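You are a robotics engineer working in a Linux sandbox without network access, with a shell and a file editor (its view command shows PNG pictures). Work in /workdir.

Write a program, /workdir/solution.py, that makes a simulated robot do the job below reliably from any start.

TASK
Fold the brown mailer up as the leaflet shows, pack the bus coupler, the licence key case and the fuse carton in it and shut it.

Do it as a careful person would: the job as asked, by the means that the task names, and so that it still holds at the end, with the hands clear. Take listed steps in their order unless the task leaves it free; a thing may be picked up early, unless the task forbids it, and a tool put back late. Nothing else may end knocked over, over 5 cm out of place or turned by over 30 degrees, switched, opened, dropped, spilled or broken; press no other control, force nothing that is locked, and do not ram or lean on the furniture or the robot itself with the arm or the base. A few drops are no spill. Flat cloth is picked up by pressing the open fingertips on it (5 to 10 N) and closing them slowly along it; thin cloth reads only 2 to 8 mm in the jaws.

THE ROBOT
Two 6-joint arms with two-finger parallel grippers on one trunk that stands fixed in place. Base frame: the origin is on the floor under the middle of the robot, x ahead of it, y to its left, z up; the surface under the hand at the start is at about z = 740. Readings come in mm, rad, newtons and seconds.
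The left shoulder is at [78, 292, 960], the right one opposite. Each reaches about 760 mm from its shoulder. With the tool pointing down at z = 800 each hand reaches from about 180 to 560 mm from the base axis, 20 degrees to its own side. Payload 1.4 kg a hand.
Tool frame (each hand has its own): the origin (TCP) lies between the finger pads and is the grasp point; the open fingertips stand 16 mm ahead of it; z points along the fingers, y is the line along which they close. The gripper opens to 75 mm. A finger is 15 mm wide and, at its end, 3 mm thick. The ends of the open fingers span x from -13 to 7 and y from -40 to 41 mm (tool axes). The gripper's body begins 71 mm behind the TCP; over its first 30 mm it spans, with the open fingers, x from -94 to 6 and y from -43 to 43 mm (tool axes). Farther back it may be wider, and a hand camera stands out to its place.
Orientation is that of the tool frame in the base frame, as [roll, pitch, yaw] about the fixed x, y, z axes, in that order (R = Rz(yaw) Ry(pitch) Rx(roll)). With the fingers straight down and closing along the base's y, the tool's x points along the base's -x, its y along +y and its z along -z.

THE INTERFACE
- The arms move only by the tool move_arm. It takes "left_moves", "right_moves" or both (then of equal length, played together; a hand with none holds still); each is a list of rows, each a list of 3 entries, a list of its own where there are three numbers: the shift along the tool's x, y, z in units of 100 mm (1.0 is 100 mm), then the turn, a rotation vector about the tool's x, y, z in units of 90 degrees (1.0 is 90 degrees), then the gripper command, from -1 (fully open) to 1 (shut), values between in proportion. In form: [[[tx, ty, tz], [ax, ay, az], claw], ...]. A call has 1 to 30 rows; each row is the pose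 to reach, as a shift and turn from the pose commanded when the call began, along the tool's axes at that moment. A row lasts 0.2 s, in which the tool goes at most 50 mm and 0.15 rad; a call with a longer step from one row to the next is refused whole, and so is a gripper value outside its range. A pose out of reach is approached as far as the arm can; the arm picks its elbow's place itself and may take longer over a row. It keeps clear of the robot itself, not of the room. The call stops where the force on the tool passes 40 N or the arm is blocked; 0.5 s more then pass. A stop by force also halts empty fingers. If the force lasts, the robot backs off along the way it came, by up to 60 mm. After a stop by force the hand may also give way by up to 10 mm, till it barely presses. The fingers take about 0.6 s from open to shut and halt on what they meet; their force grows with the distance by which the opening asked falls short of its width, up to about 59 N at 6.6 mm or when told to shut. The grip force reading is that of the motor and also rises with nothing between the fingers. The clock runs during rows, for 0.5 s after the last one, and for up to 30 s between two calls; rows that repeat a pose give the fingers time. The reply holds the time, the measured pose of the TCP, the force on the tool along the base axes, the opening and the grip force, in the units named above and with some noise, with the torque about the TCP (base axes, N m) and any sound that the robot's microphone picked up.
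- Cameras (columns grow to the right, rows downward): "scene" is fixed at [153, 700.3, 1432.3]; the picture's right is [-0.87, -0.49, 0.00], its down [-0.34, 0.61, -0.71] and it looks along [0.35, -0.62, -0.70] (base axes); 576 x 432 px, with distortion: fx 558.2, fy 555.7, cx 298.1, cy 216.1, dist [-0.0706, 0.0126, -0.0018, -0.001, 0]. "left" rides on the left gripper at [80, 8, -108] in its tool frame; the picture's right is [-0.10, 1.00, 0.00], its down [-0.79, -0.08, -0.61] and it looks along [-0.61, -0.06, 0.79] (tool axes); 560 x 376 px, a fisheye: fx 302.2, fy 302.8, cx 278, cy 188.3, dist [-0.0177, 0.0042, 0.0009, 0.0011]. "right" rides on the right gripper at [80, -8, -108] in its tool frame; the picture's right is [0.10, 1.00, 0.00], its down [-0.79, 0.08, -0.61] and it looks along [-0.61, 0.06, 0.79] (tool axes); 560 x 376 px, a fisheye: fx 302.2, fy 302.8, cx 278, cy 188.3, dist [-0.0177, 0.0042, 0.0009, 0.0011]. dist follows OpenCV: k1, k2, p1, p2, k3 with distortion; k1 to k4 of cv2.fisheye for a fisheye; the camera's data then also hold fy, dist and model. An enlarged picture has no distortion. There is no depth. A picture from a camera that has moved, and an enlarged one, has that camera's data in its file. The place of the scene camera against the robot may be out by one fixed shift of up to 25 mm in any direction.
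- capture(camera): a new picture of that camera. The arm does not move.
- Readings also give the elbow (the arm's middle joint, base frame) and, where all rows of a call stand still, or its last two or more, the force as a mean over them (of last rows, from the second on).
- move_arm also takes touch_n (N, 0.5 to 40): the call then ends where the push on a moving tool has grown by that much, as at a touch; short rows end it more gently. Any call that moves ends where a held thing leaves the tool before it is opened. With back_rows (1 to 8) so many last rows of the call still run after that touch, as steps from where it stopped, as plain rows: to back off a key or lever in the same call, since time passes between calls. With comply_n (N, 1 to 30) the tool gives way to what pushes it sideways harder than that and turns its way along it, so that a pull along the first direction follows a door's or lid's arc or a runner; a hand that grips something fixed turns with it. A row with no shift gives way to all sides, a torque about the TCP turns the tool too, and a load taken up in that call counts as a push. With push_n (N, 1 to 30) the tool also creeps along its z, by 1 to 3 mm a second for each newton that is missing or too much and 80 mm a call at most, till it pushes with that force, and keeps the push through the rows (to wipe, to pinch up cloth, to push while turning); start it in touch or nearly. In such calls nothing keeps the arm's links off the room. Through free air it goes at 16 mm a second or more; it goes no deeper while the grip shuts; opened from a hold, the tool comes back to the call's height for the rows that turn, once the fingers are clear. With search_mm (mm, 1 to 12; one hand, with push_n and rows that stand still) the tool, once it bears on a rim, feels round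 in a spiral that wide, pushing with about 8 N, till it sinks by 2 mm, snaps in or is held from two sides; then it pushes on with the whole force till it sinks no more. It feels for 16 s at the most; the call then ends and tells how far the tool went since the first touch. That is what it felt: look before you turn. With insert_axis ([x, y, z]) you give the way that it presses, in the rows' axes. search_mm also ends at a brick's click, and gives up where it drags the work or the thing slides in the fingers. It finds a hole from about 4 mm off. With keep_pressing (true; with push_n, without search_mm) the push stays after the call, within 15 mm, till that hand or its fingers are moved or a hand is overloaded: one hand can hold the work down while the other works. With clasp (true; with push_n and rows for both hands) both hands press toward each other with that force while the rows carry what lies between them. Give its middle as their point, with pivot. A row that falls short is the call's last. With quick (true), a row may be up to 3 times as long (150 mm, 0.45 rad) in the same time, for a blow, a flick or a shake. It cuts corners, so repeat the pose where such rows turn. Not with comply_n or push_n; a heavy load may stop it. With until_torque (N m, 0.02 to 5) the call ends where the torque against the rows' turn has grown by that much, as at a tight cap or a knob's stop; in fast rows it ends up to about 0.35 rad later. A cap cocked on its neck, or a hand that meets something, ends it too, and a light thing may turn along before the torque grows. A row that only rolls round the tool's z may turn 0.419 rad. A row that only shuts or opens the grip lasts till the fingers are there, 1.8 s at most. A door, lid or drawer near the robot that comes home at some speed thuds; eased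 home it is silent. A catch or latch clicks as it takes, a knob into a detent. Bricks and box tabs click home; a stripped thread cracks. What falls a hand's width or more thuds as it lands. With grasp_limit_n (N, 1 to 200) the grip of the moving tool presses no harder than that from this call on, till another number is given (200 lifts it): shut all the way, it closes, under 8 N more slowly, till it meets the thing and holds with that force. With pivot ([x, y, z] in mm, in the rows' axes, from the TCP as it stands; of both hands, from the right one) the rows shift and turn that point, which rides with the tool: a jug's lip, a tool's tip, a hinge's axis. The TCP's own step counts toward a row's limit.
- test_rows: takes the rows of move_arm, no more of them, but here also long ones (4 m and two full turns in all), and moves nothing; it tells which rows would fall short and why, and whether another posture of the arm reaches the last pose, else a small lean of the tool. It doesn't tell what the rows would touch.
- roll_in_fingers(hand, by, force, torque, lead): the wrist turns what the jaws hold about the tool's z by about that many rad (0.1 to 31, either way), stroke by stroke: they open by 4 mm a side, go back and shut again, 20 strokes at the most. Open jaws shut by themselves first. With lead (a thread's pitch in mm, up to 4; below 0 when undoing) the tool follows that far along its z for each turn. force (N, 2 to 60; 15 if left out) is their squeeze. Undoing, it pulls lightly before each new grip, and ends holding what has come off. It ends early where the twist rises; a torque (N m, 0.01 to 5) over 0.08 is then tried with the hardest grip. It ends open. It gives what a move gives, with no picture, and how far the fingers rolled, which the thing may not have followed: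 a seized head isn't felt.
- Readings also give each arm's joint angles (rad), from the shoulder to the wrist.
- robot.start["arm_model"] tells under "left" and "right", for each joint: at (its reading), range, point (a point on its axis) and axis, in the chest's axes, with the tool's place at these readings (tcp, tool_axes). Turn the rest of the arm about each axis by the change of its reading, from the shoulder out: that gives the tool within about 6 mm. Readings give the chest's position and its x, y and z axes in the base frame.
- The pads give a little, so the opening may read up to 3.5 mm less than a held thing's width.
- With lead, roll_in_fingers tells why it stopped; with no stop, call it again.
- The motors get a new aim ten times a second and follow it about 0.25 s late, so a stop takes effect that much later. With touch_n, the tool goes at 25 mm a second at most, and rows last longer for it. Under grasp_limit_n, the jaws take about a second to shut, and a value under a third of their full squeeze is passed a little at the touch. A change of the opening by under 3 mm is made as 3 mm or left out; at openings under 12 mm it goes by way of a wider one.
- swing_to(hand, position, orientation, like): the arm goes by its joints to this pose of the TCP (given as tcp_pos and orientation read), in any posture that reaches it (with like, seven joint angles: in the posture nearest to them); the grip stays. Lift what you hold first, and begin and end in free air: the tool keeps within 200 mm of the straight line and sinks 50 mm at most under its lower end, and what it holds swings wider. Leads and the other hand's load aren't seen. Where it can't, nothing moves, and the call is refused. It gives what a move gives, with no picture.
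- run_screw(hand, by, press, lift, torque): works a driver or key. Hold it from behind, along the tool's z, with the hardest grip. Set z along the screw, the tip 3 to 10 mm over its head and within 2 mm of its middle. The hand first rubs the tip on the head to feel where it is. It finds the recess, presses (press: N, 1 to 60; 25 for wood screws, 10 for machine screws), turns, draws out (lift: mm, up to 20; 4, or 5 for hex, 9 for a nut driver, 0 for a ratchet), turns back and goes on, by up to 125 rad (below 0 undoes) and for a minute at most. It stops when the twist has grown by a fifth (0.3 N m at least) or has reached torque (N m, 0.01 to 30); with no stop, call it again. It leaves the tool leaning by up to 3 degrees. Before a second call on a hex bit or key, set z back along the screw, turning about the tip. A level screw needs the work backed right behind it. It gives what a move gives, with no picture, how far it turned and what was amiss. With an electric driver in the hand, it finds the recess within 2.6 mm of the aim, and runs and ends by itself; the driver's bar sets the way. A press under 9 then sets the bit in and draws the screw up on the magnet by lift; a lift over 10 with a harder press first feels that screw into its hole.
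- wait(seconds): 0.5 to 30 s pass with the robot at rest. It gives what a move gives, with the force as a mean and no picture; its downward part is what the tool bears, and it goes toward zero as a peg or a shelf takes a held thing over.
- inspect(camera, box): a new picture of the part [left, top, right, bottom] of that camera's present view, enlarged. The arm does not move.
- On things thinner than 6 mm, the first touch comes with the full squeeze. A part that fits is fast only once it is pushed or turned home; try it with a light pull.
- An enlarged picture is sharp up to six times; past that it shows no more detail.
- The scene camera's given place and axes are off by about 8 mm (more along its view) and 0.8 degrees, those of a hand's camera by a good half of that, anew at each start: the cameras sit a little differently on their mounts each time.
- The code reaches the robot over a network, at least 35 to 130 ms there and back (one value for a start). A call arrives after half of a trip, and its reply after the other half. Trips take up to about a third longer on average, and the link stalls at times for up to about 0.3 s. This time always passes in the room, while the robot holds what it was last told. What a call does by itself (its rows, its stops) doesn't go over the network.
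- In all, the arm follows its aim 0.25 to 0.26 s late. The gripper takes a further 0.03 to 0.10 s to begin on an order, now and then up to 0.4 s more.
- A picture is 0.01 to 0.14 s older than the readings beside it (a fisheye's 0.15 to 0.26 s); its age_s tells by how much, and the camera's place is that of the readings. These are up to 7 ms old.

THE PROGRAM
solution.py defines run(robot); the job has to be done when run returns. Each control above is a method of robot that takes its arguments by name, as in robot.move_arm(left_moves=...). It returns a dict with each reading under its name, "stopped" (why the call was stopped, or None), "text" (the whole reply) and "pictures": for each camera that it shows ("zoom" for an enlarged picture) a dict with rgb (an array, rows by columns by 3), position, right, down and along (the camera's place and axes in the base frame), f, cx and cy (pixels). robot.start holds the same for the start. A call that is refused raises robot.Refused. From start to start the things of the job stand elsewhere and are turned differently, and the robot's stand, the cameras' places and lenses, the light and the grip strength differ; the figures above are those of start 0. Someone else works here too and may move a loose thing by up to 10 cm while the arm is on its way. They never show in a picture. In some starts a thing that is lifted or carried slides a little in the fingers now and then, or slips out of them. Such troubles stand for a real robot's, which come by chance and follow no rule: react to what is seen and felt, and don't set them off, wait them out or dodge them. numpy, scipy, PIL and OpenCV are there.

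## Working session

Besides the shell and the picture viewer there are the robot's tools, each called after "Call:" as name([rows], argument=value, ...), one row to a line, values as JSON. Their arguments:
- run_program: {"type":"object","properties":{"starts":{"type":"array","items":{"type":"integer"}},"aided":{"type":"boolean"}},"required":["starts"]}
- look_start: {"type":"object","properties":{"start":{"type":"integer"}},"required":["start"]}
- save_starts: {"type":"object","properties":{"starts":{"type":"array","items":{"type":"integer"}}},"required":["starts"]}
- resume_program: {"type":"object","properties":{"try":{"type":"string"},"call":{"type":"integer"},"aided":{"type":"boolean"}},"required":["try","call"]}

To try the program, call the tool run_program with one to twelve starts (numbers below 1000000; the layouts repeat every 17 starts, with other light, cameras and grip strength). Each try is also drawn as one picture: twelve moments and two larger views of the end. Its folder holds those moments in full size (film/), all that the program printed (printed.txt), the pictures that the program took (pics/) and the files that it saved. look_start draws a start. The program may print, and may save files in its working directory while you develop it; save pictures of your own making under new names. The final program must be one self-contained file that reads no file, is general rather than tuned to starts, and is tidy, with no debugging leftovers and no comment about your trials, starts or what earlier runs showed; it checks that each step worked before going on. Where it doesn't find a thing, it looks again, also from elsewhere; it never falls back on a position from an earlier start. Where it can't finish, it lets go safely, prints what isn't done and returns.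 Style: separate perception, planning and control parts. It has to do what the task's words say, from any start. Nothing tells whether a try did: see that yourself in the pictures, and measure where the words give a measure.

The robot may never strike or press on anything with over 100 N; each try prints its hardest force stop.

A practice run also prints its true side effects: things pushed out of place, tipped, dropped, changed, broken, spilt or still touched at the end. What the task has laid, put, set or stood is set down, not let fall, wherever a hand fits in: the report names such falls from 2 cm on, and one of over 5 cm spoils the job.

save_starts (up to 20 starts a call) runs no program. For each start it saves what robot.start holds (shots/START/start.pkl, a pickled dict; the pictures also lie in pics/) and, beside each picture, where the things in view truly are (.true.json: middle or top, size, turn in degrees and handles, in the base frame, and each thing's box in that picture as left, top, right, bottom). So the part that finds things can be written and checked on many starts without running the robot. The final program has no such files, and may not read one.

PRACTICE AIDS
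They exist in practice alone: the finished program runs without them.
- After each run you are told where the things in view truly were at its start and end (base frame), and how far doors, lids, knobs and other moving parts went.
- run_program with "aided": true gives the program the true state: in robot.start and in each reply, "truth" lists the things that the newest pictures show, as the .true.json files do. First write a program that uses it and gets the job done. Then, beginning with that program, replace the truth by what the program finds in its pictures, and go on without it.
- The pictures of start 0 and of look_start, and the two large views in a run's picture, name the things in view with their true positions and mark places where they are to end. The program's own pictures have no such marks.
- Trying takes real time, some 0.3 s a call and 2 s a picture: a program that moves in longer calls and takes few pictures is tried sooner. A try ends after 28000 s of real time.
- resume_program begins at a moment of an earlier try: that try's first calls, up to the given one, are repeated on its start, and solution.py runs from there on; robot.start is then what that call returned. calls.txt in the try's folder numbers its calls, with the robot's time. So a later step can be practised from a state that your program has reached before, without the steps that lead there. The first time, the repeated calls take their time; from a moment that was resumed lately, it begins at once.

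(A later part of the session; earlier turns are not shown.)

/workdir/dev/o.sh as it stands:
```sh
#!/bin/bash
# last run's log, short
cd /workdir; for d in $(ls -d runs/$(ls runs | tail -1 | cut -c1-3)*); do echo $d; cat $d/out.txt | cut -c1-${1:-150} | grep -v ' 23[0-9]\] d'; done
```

Call:
run_program(starts=[4,10,0], aided=true)

```text
start 4: the program ran to its end; ended at 341 s after 157 calls; force stops 0; side effects: none; picture: runs/078_start4/film.png
truly, at the start (base frame, mm): brown mailer middle [416.0, 20.0, 741.0], turned -101.0 degrees; bus coupler middle [386.0, -275.0, 748.0], turned 7.0 degrees; brown mailer inside top [420.0, 19.0, 743.0], turned -101.0 degrees; licence key case middle [608.0, -228.0, 748.0], turned -155.0 degrees; fuse carton middle [596.0, 397.0, 748.0], turned 22.0 degrees; brown mailer right front ear middle [311.0, -70.0, 741.0], turned to -0.0 degrees (shut 90.0, open 0.0); brown mailer right wall top middle [385.0, -140.0, 741.0], turned to -0.0 degrees (shut 90.0, open 0.0); brown mailer right inner wall middle [378.0, -177.0, 741.0], turned to -0.0 degrees (shut 90.0, open 0.0); brown mailer right outer wall middle [392.0, -102.0, 741.0], turned to -0.0 degrees (shut 90.0, open 0.0); brown mailer left front ear middle [353.0, 142.0, 741.0], turned to -0.0 degrees (shut 90.0, open 0.0); brown mailer front wall middle [331.0, 36.0, 741.0], turned to 0.0 degrees (shut 90.0, open 0.0); brown mailer right back ear middle [479.0, -102.0, 741.0], turned to 0.0 degrees (shut 90.0, open 0.0); brown mailer left outer wall middle [440.0, 141.0, 741.0], turned to -0.0 degrees (shut 90.0, open 0.0); brown mailer left wall top middle [447.0, 180.0, 741.0], turned to -0.0 degrees (shut 90.0, open 0.0); brown mailer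 back wall middle [502.0, 3.0, 741.0], turned to -0.0 degrees (shut 90.0, open 0.0); brown mailer left inner wall middle [454.0, 217.0, 741.0], turned to -0.0 degrees (shut 90.0, open 0.0)
truly, at the end (base frame, mm): brown mailer middle [385.0, 18.0, 741.0], turned -7.0 degrees; bus coupler middle [368.0, -321.0, 748.0], turned 8.0 degrees; brown mailer inside top [386.0, 22.0, 743.0], turned -7.0 degrees; licence key case middle [608.0, -228.0, 748.0], turned -155.0 degrees; fuse carton middle [596.0, 397.0, 748.0], turned 22.0 degrees; brown mailer left outer wall middle [262.0, 32.0, 742.0], turned to 0.1 degrees (shut 90.0, open 0.0); brown mailer left back ear middle [288.0, 115.0, 742.0], turned to 0.1 degrees (shut 90.0, open 0.0); brown mailer left wall top middle [223.0, 36.0, 742.0], turned to 0.1 degrees (shut 90.0, open 0.0); brown mailer back wall middle [395.0, 104.0, 742.0], turned to 0.1 degrees (shut 90.0, open 0.0); brown mailer left front ear middle [268.0, -55.0, 742.0], turned to 0.1 degrees (shut 90.0, open 0.0); brown mailer left inner wall middle [186.0, 41.0, 742.0], turned to -0.0 degrees (shut 90.0, open 0.0); brown mailer front wall middle [375.0, -68.0, 742.0], turned to 0.0 degrees (shut 90.0, open 0.0); brown mailer left lid wing middle [302.0, 200.0, 742.0], turned to 0.4 degrees (shut 90.0, open 0.0); brown mailer lid middle [405.0, 189.0, 742.0], turned to -0.1 degrees (shut 90.0, open 0.0); brown mailer right back ear middle [502.0, 90.0, 742.0], turned to 0.1 degrees (shut 90.0, open 0.0); brown mailer right outer wall middle [508.0, 4.0, 742.0], turned to 0.0 degrees (shut 90.0, open 0.0)
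truly, parts that move: brown mailer right front ear turns from 90 (shut) to 0 (open) degrees: -0 at the start, -0 to 0.1 on the way, 0 at the end; brown mailer right wall top turns from 90 (shut) to 0 (open) degrees: -0 at the start, -0 to 0.1 on the way, 0.1 at the end; brown mailer right inner wall turns from 90 (shut) to 0 (open) degrees: -0 at the start, -0 to -0 on the way, -0 at the end; brown mailer right outer wall turns from 90 (shut) to 0 (open) degrees: -0 at the start, -0 to -0 on the way, 0 at the end; brown mailer left front ear turns from 90 (shut) to 0 (open) degrees: -0 at the start, -0 to 0.1 on the way, 0.1 at the end; brown mailer front wall turns from 90 (shut) to 0 (open) degrees: 0 at the start, 0 to 0.1 on the way, 0 at the end; brown mailer right back ear turns from 90 (shut) to 0 (open) degrees: 0 at the start, 0 to 0.1 on the way, 0.1 at the end; brown mailer left outer wall turns from 90 (shut) to 0 (open) degrees: -0 at the start, -0.2 to 0.1 on the way, 0.1 at the end

start 10: the program ran to its end; ended at 953 s after 450 calls; force stops 0; side effects: none; picture: runs/078_start10/film.png
truly, at the start (base frame, mm): brown mailer middle [407.0, 117.0, 741.0], turned -96.0 degrees; bus coupler middle [555.0, -187.0, 748.0], turned 165.0 degrees; brown mailer inside top [411.0, 117.0, 743.0], turned -96.0 degrees; licence key case middle [351.0, -192.0, 748.0], turned -108.0 degrees; fuse carton middle [566.0, 302.0, 748.0], turned -129.0 degrees; earplugs middle [302.0, -460.0, 762.0], turned -90.0 degrees; brown mailer left front ear middle [333.0, 233.0, 741.0], turned to -0.0 degrees (shut 90.0, open 0.0); brown mailer left outer wall middle [419.0, 240.0, 741.0], turned to -0.0 degrees (shut 90.0, open 0.0); brown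 mailer front wall middle [321.0, 126.0, 741.0], turned to 0.0 degrees (shut 90.0, open 0.0); brown mailer left wall top middle [423.0, 279.0, 741.0], turned to -0.0 degrees (shut 90.0, open 0.0); brown mailer left inner wall middle [427.0, 317.0, 741.0], turned to -0.0 degrees (shut 90.0, open 0.0); brown mailer left back ear middle [503.0, 216.0, 741.0], turned to 0.0 degrees (shut 90.0, open 0.0); folded blue t-shirt middle [495.0, -412.0, 771.0], turned -89.0 degrees; brown mailer back wall middle [494.0, 108.0, 741.0], turned to -0.0 degrees (shut 90.0, open 0.0); brown mailer right front ear middle [312.0, 18.0, 741.0], turned to -0.0 degrees (shut 90.0, open 0.0); folded blue t-shirt middle [498.0, -408.0, 750.0], turned -91.0 degrees
truly, at the end (base frame, mm): brown mailer middle [427.0, 36.0, 741.0], turned -91.0 degrees; bus coupler middle [423.0, 23.0, 751.0], turned -91.0 degrees; brown mailer inside top [431.0, 36.0, 743.0], turned -91.0 degrees; licence key case middle [424.0, 32.0, 767.0], turned -90.0 degrees; fuse carton middle [441.0, 27.0, 783.0], turned 90.0 degrees; brown mailer tuck flap middle [452.0, 36.0, 925.0], turned to 65.6 degrees (shut 90.0, open 0.0); brown mailer right lid wing middle [454.0, -42.0, 861.0], turned to 87.4 degrees (shut 90.0, open 0.0); brown mailer lid middle [481.0, 35.0, 862.0], turned to 2.7 degrees (shut 90.0, open 0.0); brown mailer right inner wall middle [426.0, -103.0, 801.0], turned to 1.3 degrees (shut 90.0, open 0.0); brown mailer left lid wing middle [456.0, 114.0, 861.0], turned to 87.0 degrees (shut 90.0, open 0.0); brown mailer right back ear middle [456.0, -51.0, 776.0], turned to 86.5 degrees (shut 90.0, open 0.0); brown mailer right front ear middle [397.0, -49.0, 776.0], turned to 89.5 degrees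 (shut 90.0, open 0.0); brown mailer back wall middle [480.0, 35.0, 777.0], turned to 87.8 degrees (shut 90.0, open 0.0); brown mailer right wall top middle [425.0, -118.0, 766.0], turned to 95.2 degrees (shut 90.0, open 0.0); brown mailer right outer wall middle [426.0, -86.0, 752.0], turned to 17.8 degrees (shut 90.0, open 0.0); brown mailer front wall middle [375.0, 37.0, 777.0], turned to 88.3 degrees (shut 90.0, open 0.0)
truly, parts that move: brown mailer left front ear turns from 90 (shut) to 0 (open) degrees: -0 at the start, -10.1 to 150.4 on the way, 89.4 at the end; brown mailer left outer wall turns from 90 (shut) to 0 (open) degrees: -0 at the start, -0 to 90.4 on the way, 89.6 at the end; brown mailer front wall turns from 90 (shut) to 0 (open) degrees: 0 at the start, 0 to 140 on the way, 88.3 at the end; brown mailer left wall top turns from 90 (shut) to 0 (open) degrees: -0 at the start, -0 to 93.3 on the way, 91.1 at the end; brown mailer left inner wall turns from 90 (shut) to 0 (open) degrees: -0 at the start, -0 to 106.7 on the way, 88.4 at the end; brown mailer left back ear turns from 90 (shut) to 0 (open) degrees: 0 at the start, -23.3 to 152.5 on the way, 89.4 at the end; brown mailer back wall turns from 90 (shut) to 0 (open) degrees: -0 at the start, -0 to 145.1 on the way, 87.8 at the end; brown mailer right front ear turns from 90 (shut) to 0 (open) degrees: -0 at the start, -10.1 to 152.3 on the way, 89.5 at the end

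start 0: the program ran to its end; ended at 938 s after 445 calls; force stops 0; side effects: parcel box lid is still touched; parcel box flap is still touched; picture: runs/078_start0/film.png
truly, at the start (base frame, mm): brown mailer middle [322.0, 86.0, 741.0], turned -57.0 degrees; bus coupler middle [506.0, -125.0, 748.0], turned 82.0 degrees; brown mailer inside top [325.0, 89.0, 743.0], turned -57.0 degrees; licence key case middle [243.0, -199.0, 748.0], turned 92.0 degrees; fuse carton middle [509.0, 365.0, 748.0], turned 171.0 degrees; brown mailer right front ear middle [308.0, -50.0, 741.0], turned to -0.0 degrees (shut 90.0, open 0.0); brown mailer right outer wall middle [389.0, -18.0, 741.0], turned to -0.0 degrees (shut 90.0, open 0.0); brown mailer right wall top middle [410.0, -51.0, 741.0], turned to -0.0 degrees (shut 90.0, open 0.0); brown mailer right inner wall middle [430.0, -82.0, 741.0], turned to -0.0 degrees (shut 90.0, open 0.0); brown mailer front wall middle [249.0, 40.0, 741.0], turned to 0.0 degrees (shut 90.0, open 0.0); brown mailer left outer wall middle [255.0, 191.0, 741.0], turned to -0.0 degrees (shut 90.0, open 0.0); brown mailer right back ear middle [452.0, 42.0, 741.0], turned to 0.0 degrees (shut 90.0, open 0.0); brown mailer left wall top middle [234.0, 223.0, 741.0], turned to -0.0 degrees (shut 90.0, open 0.0); brown mailer left back ear middle [336.0, 223.0, 741.0], turned to 0.0 degrees (shut 90.0, open 0.0); brown mailer left inner wall middle [214.0, 255.0, 741.0], turned to -0.0 degrees (shut 90.0, open 0.0); brown mailer left front ear middle [192.0, 131.0, 741.0], turned to -0.0 degrees (shut 90.0, open 0.0)
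truly, at the end (base frame, mm): brown mailer middle [401.0, -16.0, 741.0], turned -95.0 degrees; bus coupler middle [390.0, -37.0, 751.0], turned 82.0 degrees; licence key case middle [392.0, -19.0, 767.0], turned 88.0 degrees; fuse carton middle [394.0, -8.0, 783.0], turned 87.0 degrees; brown mailer tuck flap middle [347.0, -12.0, 877.0], turned to 11.2 degrees (shut 90.0, open 0.0); brown mailer lid middle [418.0, -18.0, 839.0], turned to 64.3 degrees (shut 90.0, open 0.0); brown mailer left wall top middle [408.0, 69.0, 813.0], turned to 89.7 degrees (shut 90.0, open 0.0); brown mailer left lid wing middle [411.0, 61.0, 816.0], turned to 88.8 degrees (shut 90.0, open 0.0); brown mailer right lid wing middle [398.0, -94.0, 816.0], turned to 88.6 degrees (shut 90.0, open 0.0); brown mailer right wall top middle [394.0, -101.0, 813.0], turned to 88.3 degrees (shut 90.0, open 0.0); brown mailer left front ear middle [377.0, 71.0, 777.0], turned to 89.4 degrees (shut 90.0, open 0.0); brown mailer front wall middle [348.0, -12.0, 777.0], turned to 87.4 degrees (shut 90.0, open 0.0); brown mailer left inner wall middle [407.0, 65.0, 778.0], turned to 89.8 degrees (shut 90.0, open 0.0); brown mailer left outer wall middle [408.0, 72.0, 777.0], turned to 89.6 degrees (shut 90.0, open 0.0); brown mailer right front ear middle [363.0, -98.0, 777.0], turned to 89.4 degrees (shut 90.0, open 0.0); brown mailer right inner wall middle [394.0, -97.0, 778.0], turned to 91.2 degrees (shut 90.0, open 0.0)
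truly, parts that move: brown mailer right front ear turns from 90 (shut) to 0 (open) degrees: -0 at the start, -11.3 to 152.7 on the way, 89.4 at the end; brown mailer right outer wall turns from 90 (shut) to 0 (open) degrees: -0 at the start, -0 to 90.3 on the way, 89.6 at the end; brown mailer right wall top turns from 90 (shut) to 0 (open) degrees: -0 at the start, -0.1 to 98.1 on the way, 88.3 at the end; brown mailer right inner wall turns from 90 (shut) to 0 (open) degrees: -0 at the start, -0 to 111.3 on the way, 91.2 at the end; brown mailer front wall turns from 90 (shut) to 0 (open) degrees: 0 at the start, 0 to 140.6 on the way, 87.4 at the end; brown mailer left outer wall turns from 90 (shut) to 0 (open) degrees: -0 at the start, -0 to 90.4 on the way, 89.6 at the end; brown mailer right back ear turns from 90 (shut) to 0 (open) degrees: 0 at the start, -27.9 to 148.6 on the way, 89.4 at the end; brown mailer left wall top turns from 90 (shut) to 0 (open) degrees: -0 at the start, -0 to 96.7 on the way, 89.7 at the end
```

```bash
cd /workdir; dev/o.sh 230
```

```text
runs/078_start0
(318.5, 87.7, 32.7 deg) Route(via=(318.5, 87.7, 32.7 deg), sideways=(350.0, 10.0, 90.0 deg), ahead=(395.0, 0.0, 0.0 deg))
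{'coupler': ((504.0, -122.0, 82.0 deg), [506.0, -125.0], 82.0), 'case': ((243.0, -197.0, -86.0 deg), [243.0, -199.0], 92.0), 'carton': ((504.0, 370.0, -10.0 deg), [509.0, 365.0], 171.0)}
{'coupler': ((570.0, -251.0, 82.0 deg), [572.0, -254.0], 81.0), 'case': ((243.0, -197.0, -86.0 deg), [243.0, -199.0], 92.0), 'carton': ((504.0, 370.0, -10.0 deg), [509.0, 365.0], 171.0)}
gauge [-2.7  0.3 -0.1]
[14, 2, 2]
== checkpoint side call 85 t=159 (349.3, 15.3, 87.9 deg) (352.0, 15.0, 88.0 deg) 
back n 109 t 223 (349.3, 13.3, 86.9 deg) B=86 lbe=-13
== checkpoint back call 109 t=223 (349.3, 13.3, 86.9 deg) (352.0, 13.0, 87.0 deg) B=86 lbe=-13
front n 132 t 281 (349.3, 16.3, 86.9 deg) B=71 F=83 lbe=-12
== checkpoint front call 132 t=281 (349.3, 16.3, 86.9 deg) (352.0, 16.0, 87.0 deg) B=71 F=83 lbe=-12
ahead n 145 t 308 (393.3, 0.3, -0.1 deg) B=73 F=88 lbe=-12 rbe=-12
== checkpoint ahead call 145 t=308 (393.3, 0.3, -0.1 deg) (396.0, 0.0, 0.0 deg) B=73 F=88 lbe=-12 rbe=-12
rbe n 159 t 344 (393.3, 0.3, -0.1 deg) B=64 F=88 lbe=-12 rbe=87
rfe n 177 t 385 (393.3, -0.7, -0.1 deg) rfe=90
swap n 188 t 405 (393.3, 0.3, 0.9 deg) B=66 F=88 rbe=87 rfe=90
ears n 212 t 467 (394.3, -0.7, -0.1 deg) B=87 F=88 lbe=88 lfe=93 rbe=87 rfe=90
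== checkpoint ears call 212 t=467 (394.3, -0.7, -0.1 deg) (397.0, -1.0, 0.0 deg) B=87 F=88 lbe=88 lfe=93 rbe=87 rfe=90
B=85 F=88 lbe=90 lfe=93 liw=57 low=90 lwt=96 rbe=87 rfe=90 True
left n 244 t 544 (398.3, -3.7, -1.1 deg) lfe=89 lwt=92 rfe=90
swap2 n 255 t 563 (398.3, -4.7, -2.1 deg) B=85 F=87 lbe=89 lfe=89 liw=88 low=90 lwt=92 rbe=87 rfe=90
== checkpoint swap2 call 255 t=563 (398.3, -4.7, -2.1 deg) (401.0, -5.0, -2.0 deg) B=85 F=87 lbe=89 lfe=89 liw=88 low=90 lwt=92 rbe=87 rfe=90
F=88 lbe=90 lfe=89 liw=88 low=90 lwt=91 rbe=90 rfe=90 riw=57 row=90 rwt=98 True
sides n 290 t 647 (401.3, -1.7, -1.1 deg) lfe=89 low=90 lwt=91 rfe=89 row=90 rwt=90
== checkpoint sides call 290 t=647 (401.3, -1.7, -1.1 deg) (404.0, -2.0, -1.0 deg) lfe=89 low=90 lwt=91 rfe=89 row=90 rwt=90
in0 n 313 t 689 (396.3, -4.7, 0.9 deg) lfe=89 low=90 lwt=91 rfe=89 row=90 rwt=89
bus coupler [  0.4 -20.3  11. ]
in1 n 336 t 729 (396.3, -4.7, 0.9 deg) lfe=89 lwt=91 rfe=89 riw=90 row=90 rwt=89
licence key case [-2.4 -3.3 27. ]
in2 n 370 t 786 (396.3, -4.7, 0.9 deg) lfe=89 low=90 lwt=91 rfe=89 row=90 rwt=89
fuse carton [-4.2  8.7 43. ]
== checkpoint packed call 370 t=786 (396.3, -4.7, 0.9 deg) (399.0, -5.0, 1.0 deg) lfe=89 low=90 lwt=91 rfe=89 row=90 rwt=89
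tuck n 406 t 863 (381.3, -6.7, -1.1 deg) lfe=89 lwt=91 rfe=89 riw=90 rlw=86 row=90 rwt=89
== checkpoint tuck call 406 t=863 (381.3, -6.7, -1.1 deg) (384.0, -7.0, -1.0 deg) lfe=89 lwt=91 rfe=89 riw=90 rlw=86 row=90 rwt=89
flaps n 428 t 915 (379.3, -5.7, -0.1 deg) lfe=89 llw=89 lwt=90 rfe=89 riw=91 rlw=86 row=90 rwt=88
== checkpoint flaps call 428 t=915 (379.3, -5.7, -0.1 deg) (382.0, -6.0, 0.0 deg) lfe=89 llw=89 lwt=90 rfe=89 riw=91 rlw=86 row=90 rwt=88
 File "solution.py", line 1572, in spy_move
    WANT.update({h:(k[h] if isinstance(k[h],Pose) else k[h][-1]) for h in HANDS if h in k}); return _move(self,*a,**k)
                                                                                                    ~~~~~^^^^^^^^^^^^^
  File "solution.py", line 1011, in move
    self._play({hand: self._subdivide(hand, path, step, turn) for hand, path in paths.items()}, rest, **options)
    ~~~~~~~~~~^^^^^^^^^^^^^^^^^^^^^^^^^^^^^^^^^^^^^^^^^^^^^^^^^^^^^^^^^^^^^^^^^^^^^^^^^^^^^^^^^^^^^^^^^^^^^^^^^^
  File "solution.py", line 1577, in spy_play
    try: _play(self,rows,rest,**o)
         ~~~~~^^^^^^^^^^^^^^^^^^^^
  File "solution.py", line 1076, in _play
    raise (Slipped if "left the tool" in reason else Stopped)(reason)
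<run_path>.Slipped: stopped in row 6 (right hand): the held thing left the tool; the commanded pose is now the measured one

runs/078_start10
(396.0, 116.9, -5.6 deg) Route(via=(396.0, 116.9, -5.6 deg), sideways=(390.0, 10.0, 90.0 deg), ahead=(395.0, 0.0, 0.0 deg))
{'coupler': ((546.0, -185.0, -18.0 deg), [555.0, -187.0], 165.0), 'case': ((342.0, -191.0, 74.0 deg), [351.0, -192.0], -108.0), 'carton': ((555.0, 307.0, 50.0 deg), [566.0, 302.0], -129.0)}
{'coupler': ((601.0, -234.0, -14.0 deg), [610.0, -237.0], 164.0), 'case': ((274.0, -264.0, 74.0 deg), [286.0, -264.0], -108.0), 'carton': ((582.0, 374.0, 50.0 deg), [593.0, 373.0], -129.0)}
gauge [-9.5  0.1 -0.5]
[14, 2, 2, 2]
== checkpoint side call 117 t=218 (385.5, 11.1, 88.5 deg) (395.0, 11.0, 89.0 deg) 
back n 141 t 282 (386.5, 9.1, 87.5 deg) B=85 lbe=-10
== checkpoint back call 141 t=282 (386.5, 9.1, 87.5 deg) (396.0, 9.0, 88.0 deg) B=85 lbe=-10
front n 164 t 340 (386.5, 11.1, 87.5 deg) B=70 F=83 lbe=-10
== checkpoint front call 164 t=340 (386.5, 11.1, 87.5 deg) (396.0, 11.0, 88.0 deg) B=70 F=83 lbe=-10
ahead n 177 t 366 (394.5, 2.1, -0.5 deg) B=72 F=88 lbe=-10 rbe=-10
== checkpoint ahead call 177 t=366 (394.5, 2.1, -0.5 deg) (404.0, 2.0, 0.0 deg) B=72 F=88 lbe=-10 rbe=-10
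rbe n 191 t 401 (393.5, 3.1, -0.5 deg) B=62 F=88 lbe=-10 rbe=87
rfe n 209 t 442 (393.5, 3.1, -0.5 deg) rfe=90
swap n 220 t 461 (393.5, 2.1, -1.5 deg) B=65 F=88 rbe=87 rfe=90
ears n 244 t 522 (395.5, 0.1, -2.5 deg) B=85 F=88 lbe=90 lfe=88 rbe=86 rfe=90
== checkpoint ears call 244 t=522 (395.5, 0.1, -2.5 deg) (405.0, 0.0, -2.0 deg) B=85 F=88 lbe=90 lfe=88 rbe=86 rfe=90
B=84 F=88 lbe=90 lfe=90 liw=66 low=90 lwt=93 rbe=86 rfe=90 True
left n 271 t 584 (399.5, -0.9, -2.5 deg) lfe=89 lwt=93 rfe=90
swap2 n 282 t 603 (400.5, -1.9, -3.5 deg) B=84 F=88 lbe=89 lfe=89 liw=87 low=90 lwt=93 rbe=86 rfe=90
== checkpoint swap2 call 282 t=603 (400.5, -1.9, -3.5 deg) (410.0, -2.0, -3.0 deg) B=84 F=88 lbe=89 lfe=89 liw=87 low=90 lwt=93 rbe=86 rfe=90
F=87 lbe=89 lfe=89 liw=88 low=90 lwt=92 rbe=98 rfe=105 row=91 rwt=90 False
sides n 322 t 700 (426.5, 34.1, 2.5 deg) lbe=89 lfe=89 liw=88 low=90 lwt=92 rwt=96
== checkpoint sides call 322 t=700 (426.5, 34.1, 2.5 deg) (436.0, 34.0, 3.0 deg) lbe=89 lfe=89 liw=88 low=90 lwt=92 rwt=96
in0 n 345 t 742 (426.5, 34.1, 2.5 deg) lbe=89 lfe=89 liw=88 low=90 lwt=92 rwt=96
bus coupler [  4.9 -12.3  11. ]
in1 n 368 t 781 (428.5, 35.1, 0.5 deg) lbe=89 lfe=89 liw=88 low=90 lwt=92 rwt=96
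licence key case [ 5.4 -2.1 27. ]
in2 n 391 t 822 (428.5, 35.1, 0.5 deg) lbe=89 lfe=89 liw=88 low=90 lwt=92 rwt=96
fuse carton [23.4 -7.3 43. ]
== checkpoint packed call 391 t=822 (428.5, 35.1, 0.5 deg) (438.0, 35.0, 1.0 deg) lbe=89 lfe=89 liw=88 low=90 lwt=92 rwt=96
tuck n 427 t 898 (419.5, 36.1, -0.5 deg) lbe=89 lfe=89 liw=88 low=90 lwt=92 rwt=95
== checkpoint tuck call 427 t=898 (419.5, 36.1, -0.5 deg) (429.0, 36.0, 0.0 deg) lbe=89 lfe=89 liw=88 low=90 lwt=92 rwt=95
flaps n 449 t 950 (417.5, 36.1, -1.5 deg) lfe=89 liw=88 llw=87 low=90 lwt=91 rwt=95 T=66
== checkpoint flaps call 449 t=950 (417.5, 36.1, -1.5 deg) (427.0, 36.0, -1.0 deg) lfe=89 liw=88 llw=87 low=90 lwt=91 rwt=95 T=66
HANDS if h in k}); return _move(self,*a,**k)
                                                                                                    ~~~~~^^^^^^^^^^^^^
  File "solution.py", line 1011, in move
    self._play({hand: self._subdivide(hand, path, step, turn) for hand, path in paths.items()}, rest, **options)
                      ~~~~~~~~~~~~~~~^^^^^^^^^^^^^^^^^^^^^^^^
  File "solution.py", line 1053, in _subdivide
    first, last = (forward(hand, self._joints(hand, pose)) for pose in (start, end))
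    ^^^^^^^^^^^
  File "solution.py", line 1053, in <genexpr>
    first, last = (forward(hand, self._joints(hand, pose)) for pose in (start, end))
                                 ~~~~~~~~~~~~^^^^^^^^^^^^
  File "solution.py", line 1046, in _joints
    raise Failure(f"the {hand} hand does not reach {np.round(pose.p)}")
<run_path>.Failure: the right hand does not reach [468.  15. 955.]

runs/078_start4
(411.7, 18.4, -11.5 deg) Route(via=(411.7, 18.4, -11.5 deg), sideways=(390.0, 10.0, 90.0 deg), ahead=(395.0, 0.0, 0.0 deg))
{'coupler': ((381.0, -278.0, 6.0 deg), [386.0, -275.0], 7.0), 'case': ((603.0, -233.0, 26.0 deg), [608.0, -228.0], -155.0), 'carton': ((591.0, 397.0, 22.0 deg), [596.0, 397.0], 22.0)}
{'coupler': ((360.0, -322.0, 6.0 deg), [368.0, -321.0], 8.0), 'case': ((603.0, -233.0, 26.0 deg), [608.0, -228.0], -155.0), 'carton': ((591.0, 397.0, 22.0 deg), [596.0, 397.0], 22.0)}
gauge [-3.5 -0.2 -0.7]
[14, 2, 2, 2]
== checkpoint side call 97 t=190 (380.5, 7.8, 83.3 deg) (384.0, 8.0, 84.0 deg) 
back n 121 t 255 (380.5, 7.8, 83.3 deg) 
== checkpoint back call 121 t=255 (380.5, 7.8, 83.3 deg) (384.0, 8.0, 84.0 deg) 
front n 144 t 314 (381.5, 17.8, 82.3 deg) 
== checkpoint front call 144 t=314 (381.5, 17.8, 82.3 deg) (385.0, 18.0, 83.0 deg) 
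ahead n 157 t 341 (381.5, 17.8, 82.3 deg) 
== checkpoint ahead call 157 t=341 (381.5, 17.8, 82.3 deg) (385.0, 18.0, 83.0 deg) 
ht',1); job.go_home('right'); observe('right','rbe'); job.fold_ear('right',-1); job.go_home('right'); job.leave_front('left'); observe('right','rfe')
    ~~~~~~~~~~~~^^^^^^^^^^^
  File "solution.py", line 1376, in fold_ear
    arms.swing(**{hand: raised(outside, 70)})
    ~~~~~~~~~~^^^^^^^^^^^^^^^^^^^^^^^^^^^^^^^
  File "solution.py", line 1574, in spy_swing
    WANT.update({h:k[h] for h in HANDS if h in k}); return _swing(self,*a,**k)
                                                           ~~~~~~^^^^^^^^^^^^^
  File "solution.py", line 1018, in swing
    start, end = inverse(hand, *self.sent[hand])[0], self._joints(hand, goal)
                                                     ~~~~~~~~~~~~^^^^^^^^^^^^
  File "solution.py", line 1046, in _joints
    raise Failure(f"the {hand} hand does not reach {np.round(pose.p)}")
<run_path>.Failure: the right hand does not reach [568.  82. 822.]
```

View /workdir/runs/078_start0/film.png

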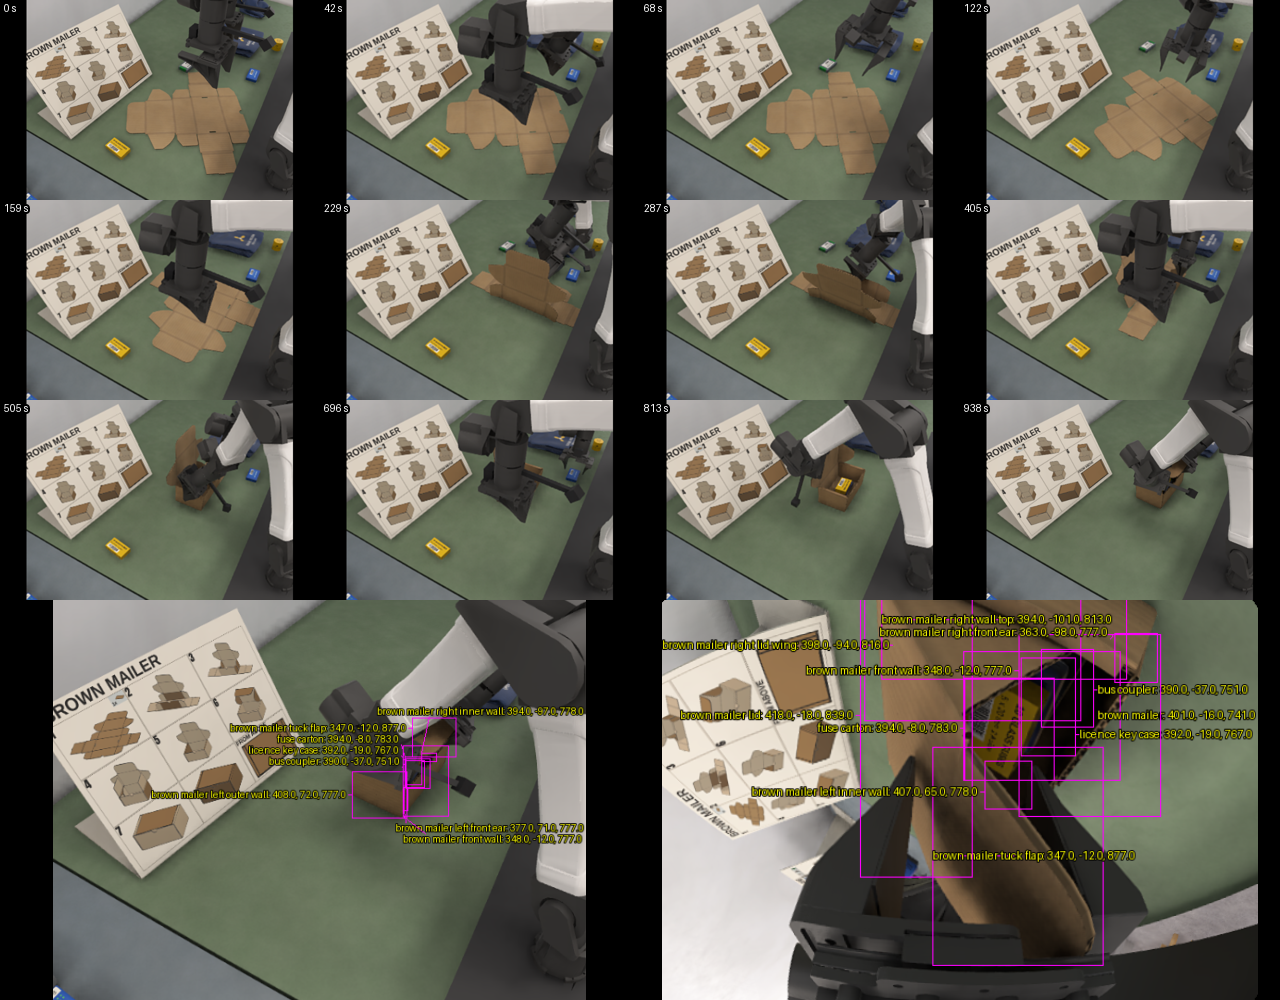

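```bash
cd /workdir; ls runs/078_start0 runs/078_start0/film; ls runs/078_start0/pics | head -5; cat dev/drys.py; sed -n 1,60p dev/clear.py
```

```text
runs/078_start0:
calls.txt
cp_ahead.pkl
cp_back.pkl
cp_ears.pkl
cp_flaps.pkl
cp_front.pkl
cp_packed.pkl
cp_side.pkl
cp_sides.pkl
cp_swap2.pkl
cp_tuck.pkl
film
film.png
log.pkl
looks.pkl
out.txt
pics
printed.txt
solution.py

runs/078_start0/film:
00_0s.png
01_42s.png
02_68s.png
03_122s.png
04_159s.png
05_229s.png
06_287s.png
07_405s.png
08_505s.png
09_696s.png
10_813s.png
11_938s.png
000_left.json
000_left.png
000_right.json
000_right.png
000_scene.json
"""dry run of a dev script from a checkpoint: drys.py script [cpfile]"""
import sys,traceback,base64
exec(open('/workdir/dev/dry.py').read())
_h=open('/workdir/dev/hook.py').read(); exec(_h[_h.index('def pack('):_h.index('def run(')])
TAG=[''];SKIP=[];VERBOSE=[0];ZOOM=[0];HZ=[0]
def log(*a): pass
def checkpoint(n): pass
def set_gauge(): pass
n,j,G,T=pickle.load(open(sys.argv[2],'rb')); old=unpack(j); GAUGE=[G]
class S:
    T=T; n=0
    def frame(s): t=T['brown mailer']; return Frame(t['centre'][0],t['centre'][1],t['yaw']+90)
    def __getattr__(s,k): return lambda *a,**kk: None
def true_box(): return job.box if job.box is not old.box else Frame(S().frame().x+G[0],S().frame().y+G[1],S().frame().yaw+G[2])
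job=JOB=object.__new__(Job); job.__dict__.update(old.__dict__); job.arms=a=DryArms(); a.models,a.aims,a.sent,a.reply=old.arms.models,dict(old.arms.aims),dict(old.arms.sent),old.arms.reply
a.heard='click'; a.look=lambda h: None
exec(compile(open(sys.argv[1]).read(),sys.argv[1],'exec'))
try: script(job,S())
except Exception: print('dry:',traceback.format_exc().strip().split('\n')[-1])
print('dry %.0fs'%(a.rows*.2+a.calls*.6),{k:(float(v[0]),v[1]) for k,v in a.low.items()})
# offline clearance of the hand against the mailer model / other hand
from scipy.spatial import cKDTree
def hand_cloud(gap):
    P=[];tag=[]
    for up in list(range(0,30,3))+list(range(30,88,6)):
        xs=np.interp(up,(0,46,69,87),(-6,-45,-94,-94)); th=np.interp(up,(0,26,69,87),(2,6,23.5,23.5))
        for x in np.linspace(xs,6,max(3,int((6-xs)/7))):
            for s in (1,-1):
                for y in (gap/2,gap/2+th): P.append((x,s*y,-up)); tag.append('tip' if up<12 else 'finger%d'%up)
    for up in range(87,185,8):
        for x in np.linspace(-94,6,12):
            for y in np.linspace(-43,43,11):
                if (abs(y)==43 or x in(-94,6) or up==87) and (up<120 or np.hypot(x+44,y)<60): P.append((x,y,-up)); tag.append('body')
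    for x in (6,20,35,50,60,70,80,90,100):
        for y in (-22,0,22):
            for up in (108,124,145):
                if x>=60 or (up==124): P.append((x,y,-up)); tag.append('cam')
    return np.array(P,float),np.array(tag)
def world_cloud(pose):
    P,t=hand_cloud(pose.gap); return pose.p+P@pose.R.T,t
_pp={}
for n,pn in PANELS.items():
    o=np.array(pn.outline); g=np.stack(np.meshgrid(np.arange(o[:,0].min(),o[:,0].max(),2.5),np.arange(o[:,1].min(),o[:,1].max(),2.5)),-1).reshape(-1,2)+.01
    g=np.vstack([g[inside(pn.outline,g)],rim_points(pn.outline,2.5)[0]]); _pp[n]=np.column_stack([g,np.full(len(g),1.5)])
def box_cloud(frame,angles,ignore=()):
    pl=fold(angles); N=[n for n in PANELS if not any(n.endswith(i) for i in ignore)]
    return frame.to_world(np.vstack([_pp[n]@pl[n][0].T+pl[n][1] for n in N])),np.concatenate([[n]*len(_pp[n]) for n in N])
def clear(pose,frame,angles,ignore=(),tip=False,other=None,hand=None):
    P,t=world_cloud(pose); B,n=box_cloud(frame,angles,ignore)
    k=np.ones(len(P),bool) if tip else t!='tip'
    d,i=cKDTree(B).query(P[k]); j=np.argmin(d); s='%4.0f %s-%s'%(d[j]-1.5,t[k][j],n[i[j]])
    s+=' table %.0f'%(P[t!='tip'][:,2].min()-TABLE_Z)
    if other is not None:
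        Q,u=world_cloud(other); d,i=cKDTree(Q).query(P); j=np.argmin(d); s+=' | hands %.0f %s-%s'%(d[j],t[j],u[i[j]])
    if hand: s+=' | reach %.2f camx %.0f'%(ArmModel(hand).joints_for(pose)[1],(pose.p+pose.R@vec(80,0,-124))[0])
    return s
def both(**k): 
    o={}
    for n,v in k.items():
        n=n.replace('_',' ')
        if n in PANELS: o[n]=v
        else: o['left '+n]=o['right '+n]=v
    return o
def draw(fn,scenes,size=330):
    """scenes: list of (frame, angles, poses); three orthographic views each"""
    im=np.full((size*len(scenes),size*3,3),255,np.uint8)
    for r,(f,a,poses) in enumerate(scenes):
        L=[(f.to_local(box_cloud(f,a)[0]),(60,110,170))]+[(f.to_local(world_cloud(p)[0]),c) for p,c in zip(poses,[(200,0,0),(0,140,0)])]
        for c,(i,j,o) in enumerate([(0,2,-120),(1,2,-120),(1,0,0)]):
            for P,col in L:
                u=((P[:,i])*.7+size/2).astype(int); v=(size/2-(P[:,j]+o)*.7).astype(int); k=(u>=0)&(u<size)&(v>=0)&(v<size)
                im[r*size+v[k],c*size+u[k]]=col
    cv2.imwrite(fn,im)
```

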